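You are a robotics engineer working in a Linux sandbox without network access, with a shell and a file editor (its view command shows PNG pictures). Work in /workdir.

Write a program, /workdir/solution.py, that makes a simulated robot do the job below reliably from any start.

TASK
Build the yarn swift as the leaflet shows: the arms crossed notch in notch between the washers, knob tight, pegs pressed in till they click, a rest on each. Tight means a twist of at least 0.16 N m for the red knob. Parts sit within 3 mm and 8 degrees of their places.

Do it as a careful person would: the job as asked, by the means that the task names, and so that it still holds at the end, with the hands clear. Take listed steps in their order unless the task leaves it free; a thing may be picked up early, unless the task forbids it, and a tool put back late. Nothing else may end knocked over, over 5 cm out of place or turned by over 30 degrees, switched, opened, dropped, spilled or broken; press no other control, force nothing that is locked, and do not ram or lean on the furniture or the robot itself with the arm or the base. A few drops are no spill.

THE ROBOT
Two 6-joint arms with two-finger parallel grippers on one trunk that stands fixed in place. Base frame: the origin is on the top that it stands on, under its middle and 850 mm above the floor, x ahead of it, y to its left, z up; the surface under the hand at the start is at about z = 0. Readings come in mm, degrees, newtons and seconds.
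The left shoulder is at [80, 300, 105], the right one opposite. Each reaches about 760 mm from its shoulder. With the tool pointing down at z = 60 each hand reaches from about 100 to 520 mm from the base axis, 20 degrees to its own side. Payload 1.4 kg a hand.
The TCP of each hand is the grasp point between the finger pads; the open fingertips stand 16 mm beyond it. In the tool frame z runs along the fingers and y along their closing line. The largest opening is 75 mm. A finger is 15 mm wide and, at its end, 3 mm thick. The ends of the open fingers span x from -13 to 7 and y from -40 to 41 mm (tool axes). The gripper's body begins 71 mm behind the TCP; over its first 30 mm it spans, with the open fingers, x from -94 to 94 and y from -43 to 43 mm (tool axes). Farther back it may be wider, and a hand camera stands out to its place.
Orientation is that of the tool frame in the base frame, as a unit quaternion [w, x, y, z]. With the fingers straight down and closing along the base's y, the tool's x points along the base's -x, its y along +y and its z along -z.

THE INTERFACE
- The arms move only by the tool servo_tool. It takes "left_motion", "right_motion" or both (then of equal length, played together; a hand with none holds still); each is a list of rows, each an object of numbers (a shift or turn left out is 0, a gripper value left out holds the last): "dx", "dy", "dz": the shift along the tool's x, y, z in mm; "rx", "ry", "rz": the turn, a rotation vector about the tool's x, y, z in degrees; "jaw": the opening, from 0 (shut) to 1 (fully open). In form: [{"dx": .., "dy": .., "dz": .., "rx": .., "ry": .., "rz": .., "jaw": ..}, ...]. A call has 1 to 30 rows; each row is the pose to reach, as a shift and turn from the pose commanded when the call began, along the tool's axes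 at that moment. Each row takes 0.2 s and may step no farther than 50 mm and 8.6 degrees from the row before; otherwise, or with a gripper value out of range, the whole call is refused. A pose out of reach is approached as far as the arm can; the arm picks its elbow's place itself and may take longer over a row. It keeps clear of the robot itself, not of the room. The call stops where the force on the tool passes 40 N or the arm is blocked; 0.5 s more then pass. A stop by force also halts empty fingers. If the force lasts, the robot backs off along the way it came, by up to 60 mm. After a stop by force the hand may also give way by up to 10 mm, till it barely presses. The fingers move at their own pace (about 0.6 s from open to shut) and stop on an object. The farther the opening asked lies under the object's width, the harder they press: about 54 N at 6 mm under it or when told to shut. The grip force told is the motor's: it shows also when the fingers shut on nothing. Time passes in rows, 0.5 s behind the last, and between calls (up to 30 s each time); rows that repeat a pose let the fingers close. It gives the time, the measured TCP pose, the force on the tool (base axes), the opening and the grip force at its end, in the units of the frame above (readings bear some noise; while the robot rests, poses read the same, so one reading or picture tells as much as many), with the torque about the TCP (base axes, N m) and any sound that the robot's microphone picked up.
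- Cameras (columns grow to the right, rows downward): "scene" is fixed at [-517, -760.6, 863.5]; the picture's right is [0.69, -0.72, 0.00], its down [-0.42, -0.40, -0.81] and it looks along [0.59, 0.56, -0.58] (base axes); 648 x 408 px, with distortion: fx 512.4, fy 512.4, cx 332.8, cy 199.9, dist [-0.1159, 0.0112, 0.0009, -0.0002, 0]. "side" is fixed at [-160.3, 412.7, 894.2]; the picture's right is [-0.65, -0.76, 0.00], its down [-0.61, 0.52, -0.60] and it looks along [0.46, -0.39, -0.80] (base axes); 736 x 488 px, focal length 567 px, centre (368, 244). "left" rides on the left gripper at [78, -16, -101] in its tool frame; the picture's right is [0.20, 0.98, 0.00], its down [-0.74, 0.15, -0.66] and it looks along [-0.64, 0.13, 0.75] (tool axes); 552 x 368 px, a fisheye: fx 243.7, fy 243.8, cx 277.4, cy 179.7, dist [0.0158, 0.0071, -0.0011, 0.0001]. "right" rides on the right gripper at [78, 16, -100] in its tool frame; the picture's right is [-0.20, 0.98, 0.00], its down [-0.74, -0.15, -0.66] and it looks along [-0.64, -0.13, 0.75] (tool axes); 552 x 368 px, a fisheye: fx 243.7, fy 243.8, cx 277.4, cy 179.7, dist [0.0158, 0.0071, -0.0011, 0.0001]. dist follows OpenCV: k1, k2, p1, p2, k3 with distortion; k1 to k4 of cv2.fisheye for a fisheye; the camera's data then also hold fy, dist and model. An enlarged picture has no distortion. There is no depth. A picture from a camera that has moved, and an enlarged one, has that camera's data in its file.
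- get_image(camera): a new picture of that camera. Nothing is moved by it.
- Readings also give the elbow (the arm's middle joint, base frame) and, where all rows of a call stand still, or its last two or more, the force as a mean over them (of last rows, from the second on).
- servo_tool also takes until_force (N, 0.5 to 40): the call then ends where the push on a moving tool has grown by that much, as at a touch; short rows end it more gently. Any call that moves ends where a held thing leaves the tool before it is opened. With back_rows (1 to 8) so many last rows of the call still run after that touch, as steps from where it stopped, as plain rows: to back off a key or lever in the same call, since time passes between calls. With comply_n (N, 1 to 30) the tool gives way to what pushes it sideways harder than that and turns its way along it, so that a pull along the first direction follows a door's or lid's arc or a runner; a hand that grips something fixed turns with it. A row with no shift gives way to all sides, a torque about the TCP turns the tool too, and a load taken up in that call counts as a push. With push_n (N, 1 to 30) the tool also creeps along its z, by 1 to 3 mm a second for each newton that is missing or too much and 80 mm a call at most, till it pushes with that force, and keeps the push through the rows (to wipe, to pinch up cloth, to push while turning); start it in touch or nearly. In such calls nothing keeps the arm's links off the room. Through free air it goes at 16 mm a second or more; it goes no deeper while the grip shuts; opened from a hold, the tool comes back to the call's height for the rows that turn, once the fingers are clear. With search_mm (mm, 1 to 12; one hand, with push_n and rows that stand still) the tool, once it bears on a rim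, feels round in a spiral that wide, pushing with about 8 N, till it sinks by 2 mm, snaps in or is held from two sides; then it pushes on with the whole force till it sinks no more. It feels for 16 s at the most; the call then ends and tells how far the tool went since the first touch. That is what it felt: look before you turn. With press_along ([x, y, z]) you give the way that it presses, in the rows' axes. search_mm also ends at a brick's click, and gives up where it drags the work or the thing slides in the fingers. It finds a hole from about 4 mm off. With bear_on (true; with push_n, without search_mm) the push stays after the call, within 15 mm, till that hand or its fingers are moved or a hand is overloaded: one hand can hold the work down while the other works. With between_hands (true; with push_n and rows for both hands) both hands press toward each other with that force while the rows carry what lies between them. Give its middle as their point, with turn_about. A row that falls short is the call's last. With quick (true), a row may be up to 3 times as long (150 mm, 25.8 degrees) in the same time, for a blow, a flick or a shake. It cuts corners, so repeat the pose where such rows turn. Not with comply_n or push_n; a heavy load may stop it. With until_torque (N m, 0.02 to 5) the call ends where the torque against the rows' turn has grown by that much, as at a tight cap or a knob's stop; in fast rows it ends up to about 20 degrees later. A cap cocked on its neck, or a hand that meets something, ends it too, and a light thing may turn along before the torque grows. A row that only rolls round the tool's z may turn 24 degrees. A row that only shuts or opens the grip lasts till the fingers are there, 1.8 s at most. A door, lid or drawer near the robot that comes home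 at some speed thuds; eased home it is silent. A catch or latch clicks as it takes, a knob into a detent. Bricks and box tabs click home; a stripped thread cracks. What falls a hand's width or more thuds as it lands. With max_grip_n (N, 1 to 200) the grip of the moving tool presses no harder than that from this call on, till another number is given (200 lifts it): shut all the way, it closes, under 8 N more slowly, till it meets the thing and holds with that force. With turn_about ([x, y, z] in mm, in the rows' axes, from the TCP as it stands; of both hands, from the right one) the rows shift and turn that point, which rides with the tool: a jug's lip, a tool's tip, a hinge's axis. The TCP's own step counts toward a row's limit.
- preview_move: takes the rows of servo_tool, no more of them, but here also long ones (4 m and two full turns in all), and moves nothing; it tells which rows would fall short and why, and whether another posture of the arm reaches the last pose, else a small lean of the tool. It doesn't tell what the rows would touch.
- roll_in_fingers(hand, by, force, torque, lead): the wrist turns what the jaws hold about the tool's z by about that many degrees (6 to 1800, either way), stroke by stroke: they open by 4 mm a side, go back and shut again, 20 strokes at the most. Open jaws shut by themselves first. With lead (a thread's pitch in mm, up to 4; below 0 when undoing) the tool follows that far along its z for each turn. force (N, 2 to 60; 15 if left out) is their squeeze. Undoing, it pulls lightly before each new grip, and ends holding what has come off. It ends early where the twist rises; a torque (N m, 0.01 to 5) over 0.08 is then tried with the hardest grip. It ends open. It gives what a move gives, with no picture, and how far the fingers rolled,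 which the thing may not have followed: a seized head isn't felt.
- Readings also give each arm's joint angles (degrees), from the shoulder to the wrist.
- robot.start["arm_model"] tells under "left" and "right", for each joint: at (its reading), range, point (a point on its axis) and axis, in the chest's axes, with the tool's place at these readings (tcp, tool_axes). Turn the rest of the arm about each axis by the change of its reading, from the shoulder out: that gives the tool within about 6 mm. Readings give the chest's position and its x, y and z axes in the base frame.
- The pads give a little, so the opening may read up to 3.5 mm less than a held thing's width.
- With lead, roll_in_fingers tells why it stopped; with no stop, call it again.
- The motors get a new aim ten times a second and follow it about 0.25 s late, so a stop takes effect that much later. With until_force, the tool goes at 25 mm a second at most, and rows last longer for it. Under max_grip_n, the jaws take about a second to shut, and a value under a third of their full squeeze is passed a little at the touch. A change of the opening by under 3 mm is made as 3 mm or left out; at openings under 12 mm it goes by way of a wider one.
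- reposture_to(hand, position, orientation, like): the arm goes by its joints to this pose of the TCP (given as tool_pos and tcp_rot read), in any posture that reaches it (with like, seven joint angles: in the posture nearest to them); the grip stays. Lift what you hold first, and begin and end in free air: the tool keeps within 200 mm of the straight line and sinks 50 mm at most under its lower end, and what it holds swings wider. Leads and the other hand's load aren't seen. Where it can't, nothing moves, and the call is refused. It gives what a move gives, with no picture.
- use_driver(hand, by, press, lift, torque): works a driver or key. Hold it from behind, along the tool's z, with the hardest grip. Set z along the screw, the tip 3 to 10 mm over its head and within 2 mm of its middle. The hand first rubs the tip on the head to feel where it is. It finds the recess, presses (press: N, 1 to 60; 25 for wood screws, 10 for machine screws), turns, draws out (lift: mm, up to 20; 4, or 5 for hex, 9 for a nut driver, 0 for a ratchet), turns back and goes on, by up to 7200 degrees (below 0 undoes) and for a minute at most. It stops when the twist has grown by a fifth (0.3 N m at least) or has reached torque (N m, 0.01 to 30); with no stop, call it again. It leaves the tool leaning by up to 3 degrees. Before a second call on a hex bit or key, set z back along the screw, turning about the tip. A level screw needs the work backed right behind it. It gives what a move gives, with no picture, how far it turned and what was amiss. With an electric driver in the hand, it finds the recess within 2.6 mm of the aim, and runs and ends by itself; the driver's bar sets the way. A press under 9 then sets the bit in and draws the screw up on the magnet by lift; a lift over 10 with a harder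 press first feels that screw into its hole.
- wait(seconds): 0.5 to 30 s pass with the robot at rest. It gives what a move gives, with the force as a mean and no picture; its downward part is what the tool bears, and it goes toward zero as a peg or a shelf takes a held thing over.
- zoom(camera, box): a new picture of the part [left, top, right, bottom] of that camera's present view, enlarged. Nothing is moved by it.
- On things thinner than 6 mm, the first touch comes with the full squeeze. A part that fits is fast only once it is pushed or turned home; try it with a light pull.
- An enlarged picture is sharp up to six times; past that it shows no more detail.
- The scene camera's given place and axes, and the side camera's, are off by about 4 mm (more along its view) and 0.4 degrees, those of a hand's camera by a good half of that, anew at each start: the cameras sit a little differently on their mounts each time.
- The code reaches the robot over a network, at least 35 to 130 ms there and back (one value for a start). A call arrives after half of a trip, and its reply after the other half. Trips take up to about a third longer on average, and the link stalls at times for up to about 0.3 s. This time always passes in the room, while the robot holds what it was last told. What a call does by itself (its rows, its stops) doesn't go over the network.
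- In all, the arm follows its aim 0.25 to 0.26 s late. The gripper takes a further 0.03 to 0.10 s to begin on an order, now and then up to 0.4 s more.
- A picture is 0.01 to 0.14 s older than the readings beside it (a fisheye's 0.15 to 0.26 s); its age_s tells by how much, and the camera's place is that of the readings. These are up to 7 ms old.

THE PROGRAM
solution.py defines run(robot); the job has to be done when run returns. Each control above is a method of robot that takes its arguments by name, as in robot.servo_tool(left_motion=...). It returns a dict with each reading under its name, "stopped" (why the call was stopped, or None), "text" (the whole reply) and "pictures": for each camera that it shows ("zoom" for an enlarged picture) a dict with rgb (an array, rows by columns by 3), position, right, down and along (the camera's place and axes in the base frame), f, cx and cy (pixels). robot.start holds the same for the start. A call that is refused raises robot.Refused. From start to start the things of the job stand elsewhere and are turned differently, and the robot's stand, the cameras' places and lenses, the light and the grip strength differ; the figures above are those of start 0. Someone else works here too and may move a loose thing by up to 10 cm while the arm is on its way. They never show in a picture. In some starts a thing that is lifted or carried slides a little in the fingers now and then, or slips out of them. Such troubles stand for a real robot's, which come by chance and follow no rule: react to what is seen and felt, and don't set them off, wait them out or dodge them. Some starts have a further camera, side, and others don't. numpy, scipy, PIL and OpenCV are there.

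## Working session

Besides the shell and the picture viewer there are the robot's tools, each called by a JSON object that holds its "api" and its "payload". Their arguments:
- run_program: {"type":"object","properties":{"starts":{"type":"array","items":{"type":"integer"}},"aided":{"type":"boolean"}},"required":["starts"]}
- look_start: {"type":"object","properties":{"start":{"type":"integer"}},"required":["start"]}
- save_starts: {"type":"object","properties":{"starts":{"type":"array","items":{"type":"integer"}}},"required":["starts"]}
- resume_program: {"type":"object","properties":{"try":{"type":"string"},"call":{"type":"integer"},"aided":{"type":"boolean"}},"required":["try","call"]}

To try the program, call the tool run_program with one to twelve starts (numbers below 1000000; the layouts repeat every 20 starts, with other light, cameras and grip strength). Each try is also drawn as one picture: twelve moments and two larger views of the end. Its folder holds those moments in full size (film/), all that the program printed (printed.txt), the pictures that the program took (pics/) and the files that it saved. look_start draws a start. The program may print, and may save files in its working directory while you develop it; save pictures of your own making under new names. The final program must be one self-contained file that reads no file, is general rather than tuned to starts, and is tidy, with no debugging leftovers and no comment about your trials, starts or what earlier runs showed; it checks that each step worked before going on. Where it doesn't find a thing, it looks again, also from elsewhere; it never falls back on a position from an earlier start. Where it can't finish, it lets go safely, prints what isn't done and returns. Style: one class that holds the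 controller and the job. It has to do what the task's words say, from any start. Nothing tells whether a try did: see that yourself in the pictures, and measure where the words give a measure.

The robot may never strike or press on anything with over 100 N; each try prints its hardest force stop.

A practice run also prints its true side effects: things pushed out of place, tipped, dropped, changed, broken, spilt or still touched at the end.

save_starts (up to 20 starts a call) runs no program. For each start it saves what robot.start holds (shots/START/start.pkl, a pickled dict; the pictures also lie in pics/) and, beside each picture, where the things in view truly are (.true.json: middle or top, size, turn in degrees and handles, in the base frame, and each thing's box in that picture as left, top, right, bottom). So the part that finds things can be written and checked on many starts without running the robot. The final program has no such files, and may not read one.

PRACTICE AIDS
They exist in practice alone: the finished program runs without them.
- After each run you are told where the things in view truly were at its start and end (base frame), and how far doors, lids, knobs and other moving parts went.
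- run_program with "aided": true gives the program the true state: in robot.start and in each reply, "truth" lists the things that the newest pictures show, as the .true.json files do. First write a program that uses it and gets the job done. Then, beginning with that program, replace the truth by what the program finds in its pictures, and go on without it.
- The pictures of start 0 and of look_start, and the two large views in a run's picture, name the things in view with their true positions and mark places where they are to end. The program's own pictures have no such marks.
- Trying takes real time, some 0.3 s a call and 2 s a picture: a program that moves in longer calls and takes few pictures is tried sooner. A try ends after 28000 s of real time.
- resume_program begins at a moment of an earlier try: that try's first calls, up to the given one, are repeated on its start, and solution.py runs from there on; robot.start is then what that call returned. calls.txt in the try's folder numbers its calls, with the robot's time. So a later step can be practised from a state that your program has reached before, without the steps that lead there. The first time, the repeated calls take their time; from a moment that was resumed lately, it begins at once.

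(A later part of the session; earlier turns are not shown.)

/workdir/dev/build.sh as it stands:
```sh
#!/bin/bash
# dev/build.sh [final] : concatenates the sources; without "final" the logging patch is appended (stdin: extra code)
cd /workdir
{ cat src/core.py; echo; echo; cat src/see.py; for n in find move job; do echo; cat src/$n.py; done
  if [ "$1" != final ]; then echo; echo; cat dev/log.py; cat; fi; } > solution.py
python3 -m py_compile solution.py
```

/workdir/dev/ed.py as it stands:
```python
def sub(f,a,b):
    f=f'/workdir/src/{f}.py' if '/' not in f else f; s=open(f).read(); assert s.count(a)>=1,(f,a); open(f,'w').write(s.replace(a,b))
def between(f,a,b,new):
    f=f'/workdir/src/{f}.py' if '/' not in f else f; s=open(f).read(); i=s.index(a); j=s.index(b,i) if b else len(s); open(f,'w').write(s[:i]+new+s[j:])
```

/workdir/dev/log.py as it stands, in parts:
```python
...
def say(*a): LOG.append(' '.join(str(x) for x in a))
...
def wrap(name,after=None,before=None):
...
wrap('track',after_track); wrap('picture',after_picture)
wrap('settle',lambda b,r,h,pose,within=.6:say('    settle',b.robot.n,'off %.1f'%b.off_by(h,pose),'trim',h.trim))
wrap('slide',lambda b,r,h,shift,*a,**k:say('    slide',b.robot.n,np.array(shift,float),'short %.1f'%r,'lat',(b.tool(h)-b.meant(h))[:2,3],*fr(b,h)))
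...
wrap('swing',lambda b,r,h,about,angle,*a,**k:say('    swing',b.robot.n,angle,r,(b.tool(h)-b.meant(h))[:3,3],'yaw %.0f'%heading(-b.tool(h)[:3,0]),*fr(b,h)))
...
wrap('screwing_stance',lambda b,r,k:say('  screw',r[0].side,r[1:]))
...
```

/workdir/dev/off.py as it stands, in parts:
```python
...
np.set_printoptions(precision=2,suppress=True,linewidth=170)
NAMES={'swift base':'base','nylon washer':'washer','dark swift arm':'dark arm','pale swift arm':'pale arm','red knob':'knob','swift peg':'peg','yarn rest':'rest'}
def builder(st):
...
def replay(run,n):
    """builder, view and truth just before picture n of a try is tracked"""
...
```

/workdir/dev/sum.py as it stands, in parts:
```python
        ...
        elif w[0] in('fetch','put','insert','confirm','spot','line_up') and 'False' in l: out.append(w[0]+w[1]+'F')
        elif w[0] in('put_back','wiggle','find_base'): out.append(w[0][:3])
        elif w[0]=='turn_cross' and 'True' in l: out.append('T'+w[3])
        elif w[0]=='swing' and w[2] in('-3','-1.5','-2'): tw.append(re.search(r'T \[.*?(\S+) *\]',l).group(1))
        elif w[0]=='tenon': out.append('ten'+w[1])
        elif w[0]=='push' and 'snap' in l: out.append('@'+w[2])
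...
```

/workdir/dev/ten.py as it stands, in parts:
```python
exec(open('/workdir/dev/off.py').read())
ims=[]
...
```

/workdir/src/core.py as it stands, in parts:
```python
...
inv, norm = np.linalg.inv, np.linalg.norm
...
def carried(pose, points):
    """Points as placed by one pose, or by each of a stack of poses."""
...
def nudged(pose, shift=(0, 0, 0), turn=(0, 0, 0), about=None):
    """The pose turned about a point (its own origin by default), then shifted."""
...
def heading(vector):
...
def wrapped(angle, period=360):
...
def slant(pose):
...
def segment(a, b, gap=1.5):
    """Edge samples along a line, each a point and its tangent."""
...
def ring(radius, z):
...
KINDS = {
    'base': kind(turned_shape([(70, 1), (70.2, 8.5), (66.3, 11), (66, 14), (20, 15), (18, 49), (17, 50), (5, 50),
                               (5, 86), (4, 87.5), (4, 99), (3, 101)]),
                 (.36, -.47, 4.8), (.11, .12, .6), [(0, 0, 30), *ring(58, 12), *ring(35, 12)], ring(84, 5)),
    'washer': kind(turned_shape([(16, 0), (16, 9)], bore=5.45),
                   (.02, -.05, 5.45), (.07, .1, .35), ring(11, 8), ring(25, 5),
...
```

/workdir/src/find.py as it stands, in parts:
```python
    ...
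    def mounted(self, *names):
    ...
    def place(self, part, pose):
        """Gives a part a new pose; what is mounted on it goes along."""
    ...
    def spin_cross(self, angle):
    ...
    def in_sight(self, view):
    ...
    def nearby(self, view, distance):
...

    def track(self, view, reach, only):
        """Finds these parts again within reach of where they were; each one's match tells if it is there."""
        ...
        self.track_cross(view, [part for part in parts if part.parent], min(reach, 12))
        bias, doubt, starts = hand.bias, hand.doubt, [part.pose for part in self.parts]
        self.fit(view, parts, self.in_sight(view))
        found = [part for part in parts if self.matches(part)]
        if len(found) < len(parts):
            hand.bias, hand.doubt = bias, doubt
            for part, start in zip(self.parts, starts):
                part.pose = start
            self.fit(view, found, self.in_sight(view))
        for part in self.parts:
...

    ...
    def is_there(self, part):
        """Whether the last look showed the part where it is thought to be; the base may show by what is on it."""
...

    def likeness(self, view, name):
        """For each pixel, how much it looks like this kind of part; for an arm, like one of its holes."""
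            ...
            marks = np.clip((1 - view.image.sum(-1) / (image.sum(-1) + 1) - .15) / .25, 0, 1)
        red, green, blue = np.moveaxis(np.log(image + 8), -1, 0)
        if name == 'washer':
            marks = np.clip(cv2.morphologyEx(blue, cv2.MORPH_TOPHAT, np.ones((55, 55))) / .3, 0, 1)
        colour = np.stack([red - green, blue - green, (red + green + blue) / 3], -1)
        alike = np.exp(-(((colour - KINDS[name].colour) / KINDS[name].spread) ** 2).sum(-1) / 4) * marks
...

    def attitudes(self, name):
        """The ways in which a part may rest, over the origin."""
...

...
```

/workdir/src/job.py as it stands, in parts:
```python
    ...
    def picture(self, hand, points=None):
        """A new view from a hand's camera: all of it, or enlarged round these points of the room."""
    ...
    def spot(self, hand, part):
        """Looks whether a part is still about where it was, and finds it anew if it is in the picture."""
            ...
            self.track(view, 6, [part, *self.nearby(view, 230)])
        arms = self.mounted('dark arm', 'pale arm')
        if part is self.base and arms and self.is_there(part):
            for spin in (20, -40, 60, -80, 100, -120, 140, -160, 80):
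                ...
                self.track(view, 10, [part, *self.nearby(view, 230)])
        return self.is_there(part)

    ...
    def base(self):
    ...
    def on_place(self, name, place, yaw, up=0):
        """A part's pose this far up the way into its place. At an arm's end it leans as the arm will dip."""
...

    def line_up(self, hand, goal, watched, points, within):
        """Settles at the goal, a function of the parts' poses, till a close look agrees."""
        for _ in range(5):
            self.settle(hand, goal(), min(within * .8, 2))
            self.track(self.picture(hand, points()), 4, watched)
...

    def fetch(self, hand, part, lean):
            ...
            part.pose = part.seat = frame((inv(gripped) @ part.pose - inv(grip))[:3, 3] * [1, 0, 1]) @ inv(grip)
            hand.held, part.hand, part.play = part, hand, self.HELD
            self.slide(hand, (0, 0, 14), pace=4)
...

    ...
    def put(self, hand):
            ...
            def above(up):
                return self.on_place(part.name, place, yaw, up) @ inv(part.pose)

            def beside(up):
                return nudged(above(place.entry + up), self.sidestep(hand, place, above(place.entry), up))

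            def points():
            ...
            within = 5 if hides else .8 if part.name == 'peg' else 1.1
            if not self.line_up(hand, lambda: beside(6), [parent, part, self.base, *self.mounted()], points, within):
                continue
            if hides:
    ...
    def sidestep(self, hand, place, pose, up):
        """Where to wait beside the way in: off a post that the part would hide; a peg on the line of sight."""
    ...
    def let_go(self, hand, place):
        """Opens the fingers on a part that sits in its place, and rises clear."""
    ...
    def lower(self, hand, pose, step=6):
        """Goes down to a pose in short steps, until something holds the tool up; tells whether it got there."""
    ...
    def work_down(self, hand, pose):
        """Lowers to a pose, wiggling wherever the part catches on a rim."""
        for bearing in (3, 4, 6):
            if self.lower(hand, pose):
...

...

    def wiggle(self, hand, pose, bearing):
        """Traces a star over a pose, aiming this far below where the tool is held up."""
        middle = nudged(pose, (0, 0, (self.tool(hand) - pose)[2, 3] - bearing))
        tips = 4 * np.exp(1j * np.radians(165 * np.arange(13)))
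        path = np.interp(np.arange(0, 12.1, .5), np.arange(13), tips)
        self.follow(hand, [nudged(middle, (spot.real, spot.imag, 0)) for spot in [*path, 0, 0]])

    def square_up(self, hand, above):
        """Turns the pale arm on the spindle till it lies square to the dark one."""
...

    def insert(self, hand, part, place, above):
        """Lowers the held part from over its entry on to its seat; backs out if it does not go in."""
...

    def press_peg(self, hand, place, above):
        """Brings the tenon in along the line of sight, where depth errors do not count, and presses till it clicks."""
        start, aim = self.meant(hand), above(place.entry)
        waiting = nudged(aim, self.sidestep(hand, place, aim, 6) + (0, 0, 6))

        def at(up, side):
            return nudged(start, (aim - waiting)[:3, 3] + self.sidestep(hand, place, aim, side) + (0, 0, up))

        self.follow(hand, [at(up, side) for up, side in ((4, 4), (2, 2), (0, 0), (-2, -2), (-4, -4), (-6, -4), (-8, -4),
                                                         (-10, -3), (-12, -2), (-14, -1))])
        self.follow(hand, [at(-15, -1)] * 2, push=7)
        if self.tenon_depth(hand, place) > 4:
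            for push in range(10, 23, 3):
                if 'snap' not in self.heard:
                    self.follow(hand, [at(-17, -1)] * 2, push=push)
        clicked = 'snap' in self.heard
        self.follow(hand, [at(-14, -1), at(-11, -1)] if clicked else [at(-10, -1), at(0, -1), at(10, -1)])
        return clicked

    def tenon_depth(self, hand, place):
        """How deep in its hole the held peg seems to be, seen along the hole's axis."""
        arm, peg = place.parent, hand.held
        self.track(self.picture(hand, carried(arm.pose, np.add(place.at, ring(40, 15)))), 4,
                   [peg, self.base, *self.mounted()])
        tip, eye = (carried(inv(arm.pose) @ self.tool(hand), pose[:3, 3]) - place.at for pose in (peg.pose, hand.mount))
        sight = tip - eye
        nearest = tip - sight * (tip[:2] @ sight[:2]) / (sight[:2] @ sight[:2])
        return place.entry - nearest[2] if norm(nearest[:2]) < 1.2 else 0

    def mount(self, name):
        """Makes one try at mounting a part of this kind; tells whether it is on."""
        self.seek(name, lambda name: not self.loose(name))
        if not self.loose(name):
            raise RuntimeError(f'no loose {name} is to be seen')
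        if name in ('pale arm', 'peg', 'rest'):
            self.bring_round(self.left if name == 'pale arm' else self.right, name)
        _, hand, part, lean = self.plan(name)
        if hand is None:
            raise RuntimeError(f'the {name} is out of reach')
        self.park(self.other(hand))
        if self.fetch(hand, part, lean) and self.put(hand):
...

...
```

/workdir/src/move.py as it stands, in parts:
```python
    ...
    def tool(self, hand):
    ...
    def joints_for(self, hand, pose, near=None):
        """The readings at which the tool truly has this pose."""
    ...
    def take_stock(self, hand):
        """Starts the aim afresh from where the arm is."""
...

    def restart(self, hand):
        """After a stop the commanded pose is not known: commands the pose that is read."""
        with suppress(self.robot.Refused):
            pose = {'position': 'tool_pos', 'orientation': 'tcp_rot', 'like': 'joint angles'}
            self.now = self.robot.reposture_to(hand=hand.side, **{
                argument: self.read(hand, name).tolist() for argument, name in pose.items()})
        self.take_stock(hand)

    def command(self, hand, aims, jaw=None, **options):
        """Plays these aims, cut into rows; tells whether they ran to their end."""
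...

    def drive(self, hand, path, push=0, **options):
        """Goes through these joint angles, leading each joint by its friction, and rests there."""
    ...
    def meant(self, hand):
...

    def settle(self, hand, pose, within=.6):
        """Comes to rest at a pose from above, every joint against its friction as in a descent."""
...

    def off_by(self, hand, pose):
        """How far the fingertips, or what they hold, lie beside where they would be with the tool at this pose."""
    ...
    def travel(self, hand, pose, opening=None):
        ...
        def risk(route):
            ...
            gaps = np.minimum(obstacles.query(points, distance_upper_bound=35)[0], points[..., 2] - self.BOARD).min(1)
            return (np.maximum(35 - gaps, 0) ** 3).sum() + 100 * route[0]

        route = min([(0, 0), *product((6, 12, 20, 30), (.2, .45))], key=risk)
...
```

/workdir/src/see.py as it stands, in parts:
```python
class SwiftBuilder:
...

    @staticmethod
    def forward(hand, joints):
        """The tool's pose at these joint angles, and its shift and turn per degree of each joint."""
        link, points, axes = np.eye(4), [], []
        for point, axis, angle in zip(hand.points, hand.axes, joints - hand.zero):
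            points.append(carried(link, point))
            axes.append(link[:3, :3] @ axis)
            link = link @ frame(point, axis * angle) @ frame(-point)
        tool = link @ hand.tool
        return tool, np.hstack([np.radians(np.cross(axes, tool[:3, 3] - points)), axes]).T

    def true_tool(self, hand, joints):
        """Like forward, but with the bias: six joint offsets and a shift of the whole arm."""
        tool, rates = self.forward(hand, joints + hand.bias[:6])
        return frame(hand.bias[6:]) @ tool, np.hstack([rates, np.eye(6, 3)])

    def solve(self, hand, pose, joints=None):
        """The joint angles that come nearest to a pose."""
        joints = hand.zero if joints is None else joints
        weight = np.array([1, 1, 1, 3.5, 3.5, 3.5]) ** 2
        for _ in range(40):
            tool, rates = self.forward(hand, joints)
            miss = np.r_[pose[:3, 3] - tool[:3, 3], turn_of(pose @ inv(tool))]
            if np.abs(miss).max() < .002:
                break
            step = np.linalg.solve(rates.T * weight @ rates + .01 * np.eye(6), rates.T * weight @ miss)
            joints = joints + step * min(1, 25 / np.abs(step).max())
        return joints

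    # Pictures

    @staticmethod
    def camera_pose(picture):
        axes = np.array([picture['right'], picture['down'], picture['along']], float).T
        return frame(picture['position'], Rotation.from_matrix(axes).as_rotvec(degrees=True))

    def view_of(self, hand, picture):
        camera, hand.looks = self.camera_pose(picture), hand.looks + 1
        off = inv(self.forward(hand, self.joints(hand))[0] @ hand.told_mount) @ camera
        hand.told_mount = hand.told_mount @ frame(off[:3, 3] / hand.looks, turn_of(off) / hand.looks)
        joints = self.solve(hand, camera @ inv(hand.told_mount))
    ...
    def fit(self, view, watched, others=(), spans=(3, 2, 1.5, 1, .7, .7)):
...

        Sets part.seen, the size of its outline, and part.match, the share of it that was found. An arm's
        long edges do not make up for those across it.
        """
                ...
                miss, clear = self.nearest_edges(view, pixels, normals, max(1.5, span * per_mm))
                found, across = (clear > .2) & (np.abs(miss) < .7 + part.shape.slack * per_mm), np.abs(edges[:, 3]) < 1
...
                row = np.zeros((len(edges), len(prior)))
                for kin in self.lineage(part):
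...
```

View /tmp/v/m.png

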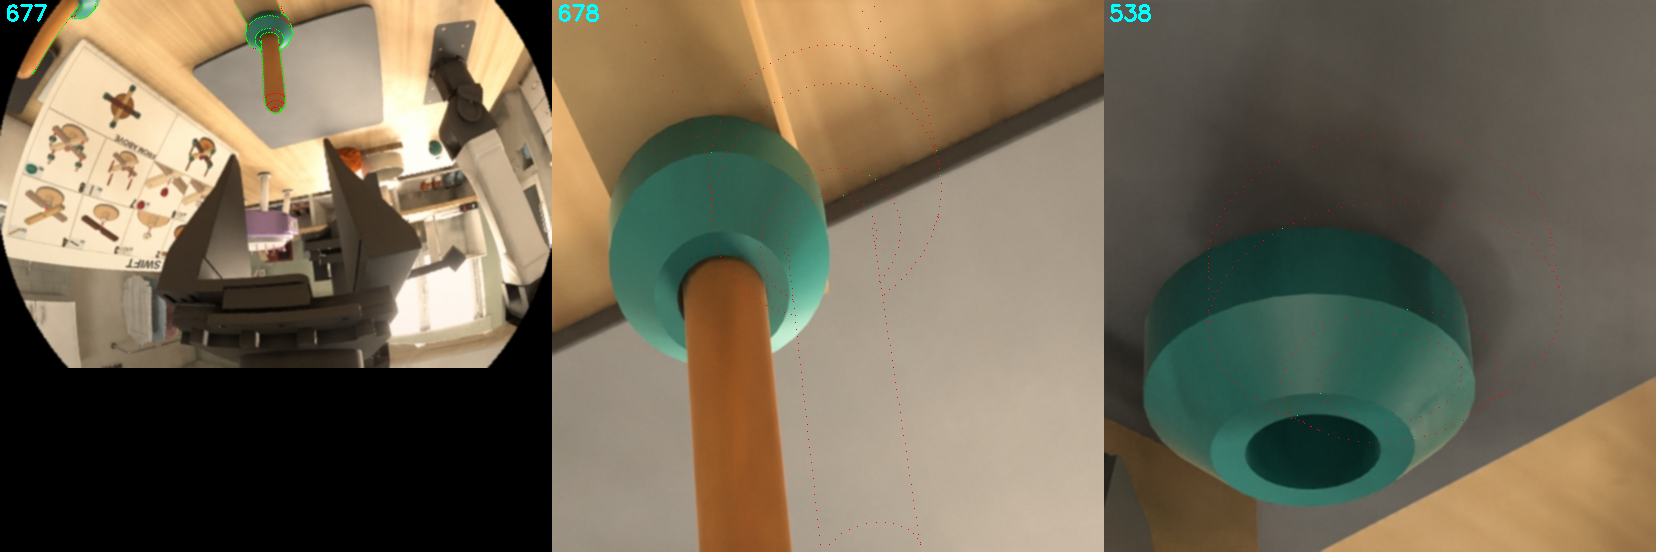

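```bash
cd /workdir && cat > /tmp/e4.py <<'E'
import sys; sys.path.insert(0,'/workdir/dev')
from ed import *
sub('see',"""                found, across = (clear > .2) & (np.abs(miss) < .7 + part.shape.slack * per_mm), np.abs(edges[:, 3]) < 1
                part.match = min(found.mean(), found[across].mean() if across.sum() > 40 else 1)
""","""                found, across = (clear > .2) & (np.abs(miss) < .7 + part.shape.slack * per_mm), np.abs(edges[:, 3]) < 1
                part.match = min(found.mean(), found[across].mean() if across.sum() > 40 and not part.parent else 1)
""")
sub('see',"that was found. An arm's\n        long","that was found. A loose\n        arm's long")
between('move','    def restart','    def command','''    def restart(self, hand):
        """After a stop the commanded pose is not known: commands the pose that is read."""
        self.take_stock(hand)
        position, orientation, like = (self.read(hand, name).tolist() for name in ('tool_pos', 'tcp_rot', 'joint angles'))
        with suppress(self.robot.Refused):
            self.now = self.robot.reposture_to(hand=hand.side, position=position, orientation=orientation, like=like)

''')
between('move','    def settle','    def off_by','''    def settle(self, hand, pose, within=.6, coming=(0, 0, 8)):
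        """Comes to rest at a pose, every joint against its friction as on the way on from there."""
        joints = self.joints_for(hand, pose, hand.goal)
        back = self.joints_for(hand, nudged(pose, coming), joints) - joints
        back += np.where(back > -.05, 1, -1) * [1, 1.7, 1.7, 1.7, 1.7, 1.4]
        for gain in (.9, .6, .6, .5, .5):
            self.drive(hand, [joints + back * share for share in (.5, 1, 1, .83, .66, .5, .37, .24, .13, .06, 0)])
            if self.off_by(hand, pose) < within:
                return
            hand.trim = hand.trim + gain * (joints - self.joints(hand))
            if np.abs(hand.trim).max() > 2.5:
                hand.trim = np.zeros(6)
                self.restart(hand)

''')
sub('move',"""            return (np.maximum(35 - gaps, 0) ** 3).sum() + 100 * route[0]
""","""            paces = norm(np.gradient(points, axis=0), axis=-1).mean(1) / 15
            return np.maximum(35 - gaps, 0) ** 3 @ paces + 100 * route[0]
""")
# vision
sub('find',"""        bias, doubt, starts = hand.bias, hand.doubt, [part.pose for part in self.parts]
""","""        belief = self.belief(hand)
""")
sub('find',"""            hand.bias, hand.doubt = bias, doubt
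            for part, start in zip(self.parts, starts):
                part.pose = start
""","""            self.believe(hand, belief)
""")
sub('find',"""    def track(self, view""","""    def belief(self, hand):
        return hand.bias, hand.doubt, [part.pose for part in self.parts]

    def believe(self, hand, belief):
        hand.bias, hand.doubt, poses = belief
        for part, pose in zip(self.parts, poses):
            part.pose = pose

    def track(self, view""")
between('find','    def likeness','    def attitudes','''    @staticmethod
    def colour_match(colours, name):
        red, green, blue = np.moveaxis(np.log(colours + 8), -1, 0)
        colour = np.stack([red - green, blue - green, (red + green + blue) / 3], -1)
        return np.exp(-(((colour - KINDS[name].colour) / KINDS[name].spread) ** 2).sum(-1) / 4)

    def likeness(self, view, name):
        """For each pixel, how much it looks like this kind of part; for an arm, like one of its holes."""
        image, marks = view.image, 1
        if 'arm' in name:
            image = cv2.morphologyEx(image, cv2.MORPH_CLOSE, cv2.getStructuringElement(cv2.MORPH_ELLIPSE, (19, 19)))
            marks = np.clip((1 - view.image.sum(-1) / (image.sum(-1) + 1) - .15) / .25, 0, 1)
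        if name == 'washer':
            marks = np.clip(cv2.morphologyEx(np.log(image[..., 2] + 8), cv2.MORPH_TOPHAT, np.ones((55, 55))) / .3, 0, 1)
        alike = self.colour_match(image, name) * marks
        return cv2.dilate(alike.astype(np.float32), np.ones((7, 7) if 'arm' in name else (1, 1)))

    def cross_evidence(self, view):
        """How far the last fit speaks for the cross standing as it is thought to, or against it."""
        evidence = 0
        for part in self.family(self.mounted('dark arm')[0]):
            evidence += part.seen * (part.match - .55)
            if 'arm' in part.name:
                points = carried(self.parent_in_camera(view) @ part.pose, segment((-130, 0, 18), (130, 0, 18))[:, :3])
                colours = self.colours(view.image, self.project(view, points)[None])[0]
                darker = self.colour_match(colours, 'dark arm') > self.colour_match(colours, 'pale arm')
                shown = self.in_picture(view, points) & ~self.hidden(view, points, [view.fingers, *self.in_sight(view)])
                evidence -= 2 * np.sum(shown & (darker != (part.name == 'dark arm')))
        return evidence

    def find_cross(self, view):
        """Tries the cross at every angle, and keeps the one that fits the picture best."""
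        start, tries = self.belief(view.hand), []
        for angle in range(-160, 181, 20):
            self.spin_cross(angle)
            self.track(view, 10, self.family(self.base))
            tries.append((self.cross_evidence(view) - 30 * bool(angle) - abs(angle) / 10, self.belief(view.hand)))
            self.believe(view.hand, start)
        self.believe(view.hand, max(tries, key=lambda each: each[0])[1])

''')
between('job',"        arms = self.mounted('dark arm', 'pale arm')\n        if part is self.base","        return self.is_there(part)","""        if part is self.base and self.mounted('dark arm') and self.is_there(part) and self.cross_evidence(view) < -15:
            self.find_cross(view)
            self.track(view, 4, [part, *self.nearby(view, 230)])
""")
E
python3 /tmp/e4.py; cat > /tmp/t4.py <<'E'
exec(open('/workdir/dev/off.py').read())
import re,time
if sys.argv[1]=='ten':
  for a in sys.argv[2:]:
    s,n=a.split(':'); b,v,T=replay(f'029_start{s}',int(n)); h=v.hand; peg=h.held
    b.track(v,4,[peg,b.base,*b.mounted()])
    e=b.outline(v,peg); e=e[e[:,2]<10]
    u,nn=b.traced(v,b.parent_in_camera(v,peg)@peg.pose,e); m,c=b.nearest_edges(v,u,nn,4)
    print(a,len(e),'%.2f %.2f'%(np.mean((c>.2)&(np.abs(m)<2)),np.mean(c*(np.abs(m)<2))),end=' | ',flush=True)
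else:
  for s in sys.argv[2:]:
    run=f'029_start{s}'; L=open(f'runs/{run}/log.txt').read(); L=L[L.index('STEP 2'):]
    ns=sorted({int(m) for m in re.findall(r'track (\d+) F 10 .*bas',L)}); out=[]
    for n in ns[::2]:
        b,v,T=replay(run,n); b.track(v,10,[b.base,*b.nearby(v,230)])
        if b.is_there(b.base) and b.mounted('dark arm'): out.append('%d:%d'%(n,b.cross_evidence(v)))
    print(s,' '.join(out),flush=True)
E
export OMP_NUM_THREADS=1; (python3 /tmp/t4.py ten 28:359 30:336 30:452 31:331 31:502 32:338 32:475 32:583 33:415 31:513 20:464 22:408 23:287 28:452 22:318 30:467 32:410 33:427 20:331 29:472 > /tmp/o1 2>&1 &  python3 /tmp/t4.py x 28 30 31 > /tmp/o2 2>&1; wait); cat /tmp/o1; echo; cat /tmp/o2
```

```text
28:359 20 0.55 0.33 | 30:336 22 0.68 0.56 | 30:452 22 0.86 0.65 | 31:331 22 1.00 0.82 | 31:502 22 0.91 0.79 | 32:338 21 0.90 0.80 | 32:475 22 0.91 0.83 | 32:583 22 0.86 0.76 | 33:415 22 0.77 0.62 | 31:513 22 0.77 0.67 | 20:464 22 0.32 0.17 | 22:408 21 0.76 0.43 | 23:287 20 0.60 0.28 | 28:452 20 0.75 0.35 | 22:318 20 0.65 0.35 | 30:467 22 0.68 0.30 | 32:410 19 0.21 0.18 | 33:427 22 0.68 0.36 | 20:331 20 0.60 0.29 | 29:472 20 0.45 0.29 | 
28 101:167 145:211 171:161 196:165 287:-77 323:91 332:90 362:40 380:187 401:47 418:175 443:41 461:48 493:112 502:111 537:261 548:-14 581:279 610:160
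30 93:153 128:102 147:138 168:88 255:-205 299:-235 309:-190 344:-145 365:-196 374:-189 393:-156 408:-182 417:-127 437:-162 475:-214 502:-178 535:-34 544:-84 572:-100 581:-57 610:-39
31 109:155 149:156 180:217 196:98 217:195 306:-119 334:59 364:72 373:35 404:65 413:36 422:75 455:148 464:126 473:37 505:57 534:63 566:150 575:84 605:171 614:-15 645:289 677:131 737:310
```

```bash
cd /workdir && cat > /tmp/e5.py <<'E'
import sys; sys.path.insert(0,'/workdir/dev')
from ed import *
between('find','    @staticmethod\n    def colour_match','    def likeness','')
sub('find',"""        alike = self.colour_match(image, name) * marks
""","""        red, green, blue = np.moveaxis(np.log(image + 8), -1, 0)
        colour = np.stack([red - green, blue - green, (red + green + blue) / 3], -1)
        alike = np.exp(-(((colour - KINDS[name].colour) / KINDS[name].spread) ** 2).sum(-1) / 4) * marks
""")
between('find','    def cross_evidence','    def find_cross','''    def brightness(self, view, arm):
        """How bright an arm's top looks; not a number if it is hardly in sight."""
        points = carried(self.parent_in_camera(view) @ arm.pose, segment((-130, 0, 18), (130, 0, 18))[:, :3])
        points = points[self.in_picture(view, points) & ~self.hidden(view, points, [view.fingers, *self.in_sight(view)])]
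        return np.median(self.colours(view.image, self.project(view, points)[None])[..., 1]) if len(points) > 12 else np.nan

    def cross_evidence(self, view):
        """How far the last fit speaks for the cross standing as it is thought to, or against it."""
        cross = self.family(self.mounted('dark arm')[0])
        shades = [self.brightness(view, part) for part in cross if 'arm' in part.name]
        return sum(part.seen * (part.match - .55) for part in cross) - 400 * (shades[0] > shades[-1])

''')
E
python3 /tmp/e5.py; cat > /tmp/t5.py <<'E'
exec(open('/workdir/dev/off.py').read())
import time
for a in sys.argv[1:]:
    s,n=a.split(':'); out=[]
    for ang in (0,37,100,-170):
        b,v,T=replay(f'029_start{s}',int(n)); b.track(v,10,[b.base,*b.nearby(v,230)]); h0=heading(b.mounted('dark arm')[0].pose[:,0])
        b.spin_cross(ang); b.track(v,10,[b.base,*b.nearby(v,230)]); e=b.cross_evidence(v); t=time.time()
        if e<-15: b.find_cross(v); b.track(v,4,[b.base,*b.nearby(v,230)])
        out.append('%d: ev %d -> err %.0f (%.0fs)'%(ang,e,wrapped(heading(b.mounted('dark arm')[0].pose[:,0])-h0),time.time()-t))
    print(a,out,flush=True)
E
export OMP_NUM_THREADS=1; (python3 /tmp/t5.py 29:480 31:677 30:437 28:548 > /tmp/o1 2>&1 &  python3 /tmp/t4.py x 28 30 31 > /tmp/o2 2>&1; wait); cat /tmp/o1; echo; cat /tmp/o2
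```

```text
29:480 ['0: ev 132 -> err 0 (0s)', '37: ev -580 -> err 0 (7s)', '100: ev -283 -> err 0 (7s)', '-170: ev 133 -> err -180 (0s)']
31:677 ['0: ev 139 -> err -0 (0s)', '37: ev -218 -> err -90 (4s)', '100: ev -159 -> err 180 (4s)', '-170: ev -161 -> err 90 (4s)']
30:437 ['0: ev -320 -> err -180 (8s)', '37: ev -547 -> err -180 (8s)', '100: ev 66 -> err 90 (0s)', '-170: ev 67 -> err -180 (0s)']
28:548 ['0: ev 134 -> err -0 (0s)', '37: ev -807 -> err -0 (10s)', '100: ev -336 -> err -0 (10s)', '-170: ev 67 -> err -180 (0s)']

28 101:169 145:247 171:175 196:177 287:-59 323:109 332:160 362:74 380:193 401:53 418:197 443:61 461:96 493:130 502:127 537:267 548:129 581:287 610:166
30 93:153 128:234 147:138 168:174 255:-107 299:-253 309:-314 344:80 365:-260 374:-313 393:61 408:-254 417:-313 437:-320 475:-300 502:-270 535:-122 544:-218 572:-236 581:-203 610:-59
31 109:155 149:158 180:245 196:100 217:217 306:-107 334:71 364:148 373:85 404:109 413:176 422:89 455:162 464:136 473:83 505:75 534:111 566:174 575:110 605:263 614:118 645:321 677:141 737:314
```

```bash
cd /workdir && for a in 30:255 30:299 28:287 31:306; do s=${a%:*}; n=${a#*:}; grep "track $n " runs/029_start$s/log.txt | sed 's/  */ /g' | cut -c1-170 | (head -1; tail -1); echo; done
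```

```text
 track 255 F 10 ^pal33/300y-14.0(-14) ^dar31/236y76.0(76) ^was77/71 ^kno85/194 bas57/100[-6.6,-2.0,0.5]

 track 299 F 10 ^pal92/245y74.2(-15) bas77/349[-1.3,-4.6,0.5] ^peg80/213

 track 287 F 10 ^dar78/186y68.4(74) ^pal27/357y-21.6(-16) ^was43/88 ^kno90/194 bas59/132[-3.8,9.7,0.5]

 track 306 F 10 ^dar37/372y73.5(75) ^was49/107 ^kno89/193 bas68/132[0.5,6.0,0.8] ^pal37/213y-16.5(-15)
```

```bash
cd /workdir && cat > /tmp/e6.py <<'E'
import sys; sys.path.insert(0,'/workdir/dev')
from ed import *
between('job','    def press_peg','    def mount(','''    def press_peg(self, hand, place, above):
        """Brings the tenon in along the line of sight, where depth errors do not count, and presses till it clicks."""
        start, aim = self.meant(hand), above(place.entry)
        waiting = nudged(aim, self.sidestep(hand, place, aim, 6) + (0, 0, 6))

        def at(up, side):
            return nudged(start, (aim - waiting)[:3, 3] + self.sidestep(hand, place, aim, side) + (0, 0, up))

        self.follow(hand, [at(up, side) for up, side in (
            (4, 4), (2, 2), (1, 1), (0, 0), (-1, -1), (-2, -2), (-3, -3), (-4, -4), (-5, -5), (-7, -5), (-9, -4),
            (-11, -3), (-13, -2), (-14, -1))])
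        self.follow(hand, [at(-15, -1)] * 2, push=7)
        if 'snap' not in self.heard and not self.tenon_is_in(hand, place):
            self.follow(hand, [at(-10, -1), at(0, -1), at(10, -1)])
            return False
        for push in (10, 13, 16, 19, 21, 23, 23):
            if 'snap' not in self.heard:
                self.follow(hand, [nudged(at(-17, -1), shift) for shift in [*ring(2.5 * (push > 15), 0), (0, 0, 0)]],
                            push=push)
        self.follow(hand, [at(-14, -1), at(-11, -1)])
        if 'snap' not in self.heard:
            self.let_go(hand, place)
            raise RuntimeError('a peg stands in its hole, but does not click')
        return True

    def tenon_is_in(self, hand, place):
        """Judges by how deep the peg seems, how far the tool is held up and whether the tenon still shows."""
        arm, peg = place.parent, hand.held
        view = self.picture(hand, carried(arm.pose, np.add(place.at, ring(40, 15))))
        self.track(view, 4, [peg, self.base, *self.mounted()])
        tip, eye = (carried(inv(arm.pose) @ self.tool(hand), pose[:3, 3]) - place.at for pose in (peg.pose, hand.mount))
        sight = tip - eye
        on_axis = tip - sight * (tip[:2] @ sight[:2]) / (sight[:2] @ sight[:2])
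        on_top = tip + sight * (place.entry - tip[2]) / sight[2]
        peg.miss = peg.miss + .5 * arm.pose[:3, :2] @ np.clip(on_top[:2], -2.5, 2.5)
        edges = self.outline(view, peg)
        miss, clear = self.nearest_edges(view, *self.traced(view, inv(hand.mount) @ peg.pose, edges[edges[:, 2] < 10]), 4)
        showing, lag = np.mean(clear * (np.abs(miss) < 2)), (self.tool(hand) - self.meant(hand))[2, 3]
        self.debug = place.entry - tip[2], place.entry - on_axis[2], lag, showing, on_top[0] * np.sign(place.at[0]), on_top[1] * np.sign(place.at[0])
        return 2 * place.entry - tip[2] - on_axis[2] - lag - 10 * showing > 1

''')
sub('job',"""                return self.on_place(part.name, place, yaw, up) @ inv(part.pose)
""","""                return nudged(self.on_place(part.name, place, yaw, up), -part.miss) @ inv(part.pose)
""")
sub('job',"hand.held, part.hand, part.play = part, hand, self.HELD","hand.held, part.hand, part.play, part.miss = part, hand, self.HELD, np.zeros(3)")
sub('job',"def line_up(self, hand, goal, watched, points, within):","def line_up(self, hand, goal, watched, points, within, coming=(0, 0, 8)):")
sub('job',"self.settle(hand, goal(), min(within * .8, 2))","self.settle(hand, goal(), min(within * .8, 2), coming)")
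sub('job',"""            if not self.line_up(hand, lambda: beside(6), [parent, part, self.base, *self.mounted()], points, within):
""","""            coming = (beside(6) - beside(-2))[:3, 3]
            if not self.line_up(hand, lambda: beside(6), [parent, part, self.base, *self.mounted()], points, within, coming):
""")
sub('job',"""                return nudged(above(place.entry + up), self.sidestep(hand, place, above(place.entry), up))
""","""                return nudged(above(place.entry), self.sidestep(hand, place, above(place.entry), up) + (0, 0, up))
""")
between('job','    def wiggle(','    def square_up','''    def wiggle(self, hand, pose, bearing):
        """Circles over a pose, aiming this far below where the tool is held up."""
        middle = nudged(pose, (0, 0, (self.tool(hand) - pose)[2, 3] - bearing))
        self.follow(hand, [nudged(middle, shift) for shift in [*ring(4.5, 0), *ring(4.5, 0), (0, 0, 0)]])

''')
sub('job',"for bearing in (3, 4, 6):","for bearing in (2.5, 2, 3.5):")
sub('/workdir/dev/log.py',"wrap('tenon_depth',lambda b,r,h,p:say('    tenon %.1f'%r))","wrap('tenon_is_in',lambda b,r,h,p:say('    tenon','IN' if r else 'out','%.1f'%(b.debug[0]+b.debug[1]-b.debug[2]-10*b.debug[3]),np.array(b.debug)))\nwrap('find_cross',lambda b,r,v:say('   find_cross',b.robot.n))")
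sub('/workdir/dev/log.py',"wrap('settle',lambda b,r,h,pose,within=.6:","wrap('settle',lambda b,r,h,pose,*a:")
sub('/workdir/dev/sum.py',"out.append('ten'+w[1])","out.append(w[1]+w[2])")
sub('/workdir/dev/sum.py',"'wiggle','find_base')","'wiggle','find_base','find_cross')")
E
python3 /tmp/e6.py; cat > dev/exp_wig.py <<'E'
_insert=SwiftBuilder.insert
def paths(b,hand,k,j,middle):
    t=np.cross((0,0,1),middle[:3,3]-hand.foot); t/=norm(t); r=np.cross(t,(0,0,1)); c=(middle@hand.held.pose)[:3,3]+[0,0,9]
    cs=lambda a:np.array([np.cos(np.radians(a)),np.sin(np.radians(a)),0])
    if k==0: return [nudged(middle,4.5*cs(a)) for a in range(0,721,40)]
    if k==1: return [nudged(middle,9*t*np.sin(a)) for a in np.linspace(0,4*np.pi,28)[1:]]
    if k==2: return [nudged(middle,9*cs(a)) for a in range(0,721,30)]+[nudged(middle,4*cs(0))]
    if k==3: return [nudged(middle,4.5*cs(a),3*cs(-a*1.5+90*j),c) for a in range(0,721,30)]
    if k==4: return [nudged(middle,9*np.sin(a)*cs(np.degrees(a)/6+120*j)) for a in np.linspace(0,4*np.pi,28)[1:]]
def insert(b,hand,part,place,above):
    if part.name!='pale arm' or getattr(b,'did',0): return _insert(b,hand,part,place,above)
    b.did=1; rng=np.random.default_rng(b.robot.n); order=np.r_[rng.permutation(5),rng.permutation(5)]
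    H=lambda:(b.tool(hand)-above(0))[2,3]
    for k in order:
        off=rng.normal(size=2); off=np.r_[off/norm(off)*.8,0]; ab=lambda up:nudged(above(up),off); s=''; ok=False
        b.settle(hand,ab(place.entry+6),.7)
        if b.lower(hand,ab(place.entry-10)):
            b.square_up(hand,above)
            for j in range(4):
                if b.lower(hand,ab(-.5)): ok=True; break
                if j==3: s+=' %.0f'%H(); break
                s+=' %.0f>'%H(); middle=nudged(ab(0),(0,0,H()-2.5)); b.follow(hand,paths(b,hand,k,j,middle)+[middle]); s+='%.0f'%H()
        else: s='tip'
        say('EXP',k,ok,s,'lean %.0f'%(180-slant(inv(part.pose))))
        b.slide(hand,(0,0,(above(place.entry+12)-b.meant(hand))[2,3]),pace=5)
        b.follow(hand,[nudged(above(place.entry+12),b.sidestep(hand,place,above(0),0))]); b.spot(hand,b.base)
        pts=lambda:np.vstack([carried(b.base.pose,np.add(place.at,[*ring(32,0),*ring(9,place.entry)])),carried(b.tool(hand)@part.pose,ring(22,10))])
        b.line_up(hand,lambda:nudged(above(place.entry+6),b.sidestep(hand,place,above(0),0)),[b.base,part,*b.mounted()],pts,5)
        b.follow(hand,[nudged(above(place.entry+12),b.sidestep(hand,place,above(0),0)),above(place.entry+12)])
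    b.settle(hand,above(place.entry+6),.7)
    return _insert(b,hand,part,place,above)
SwiftBuilder.insert=insert
STOP[0]=3
E
dev/build.sh < dev/exp_wig.py
```

```text
(no output)
```

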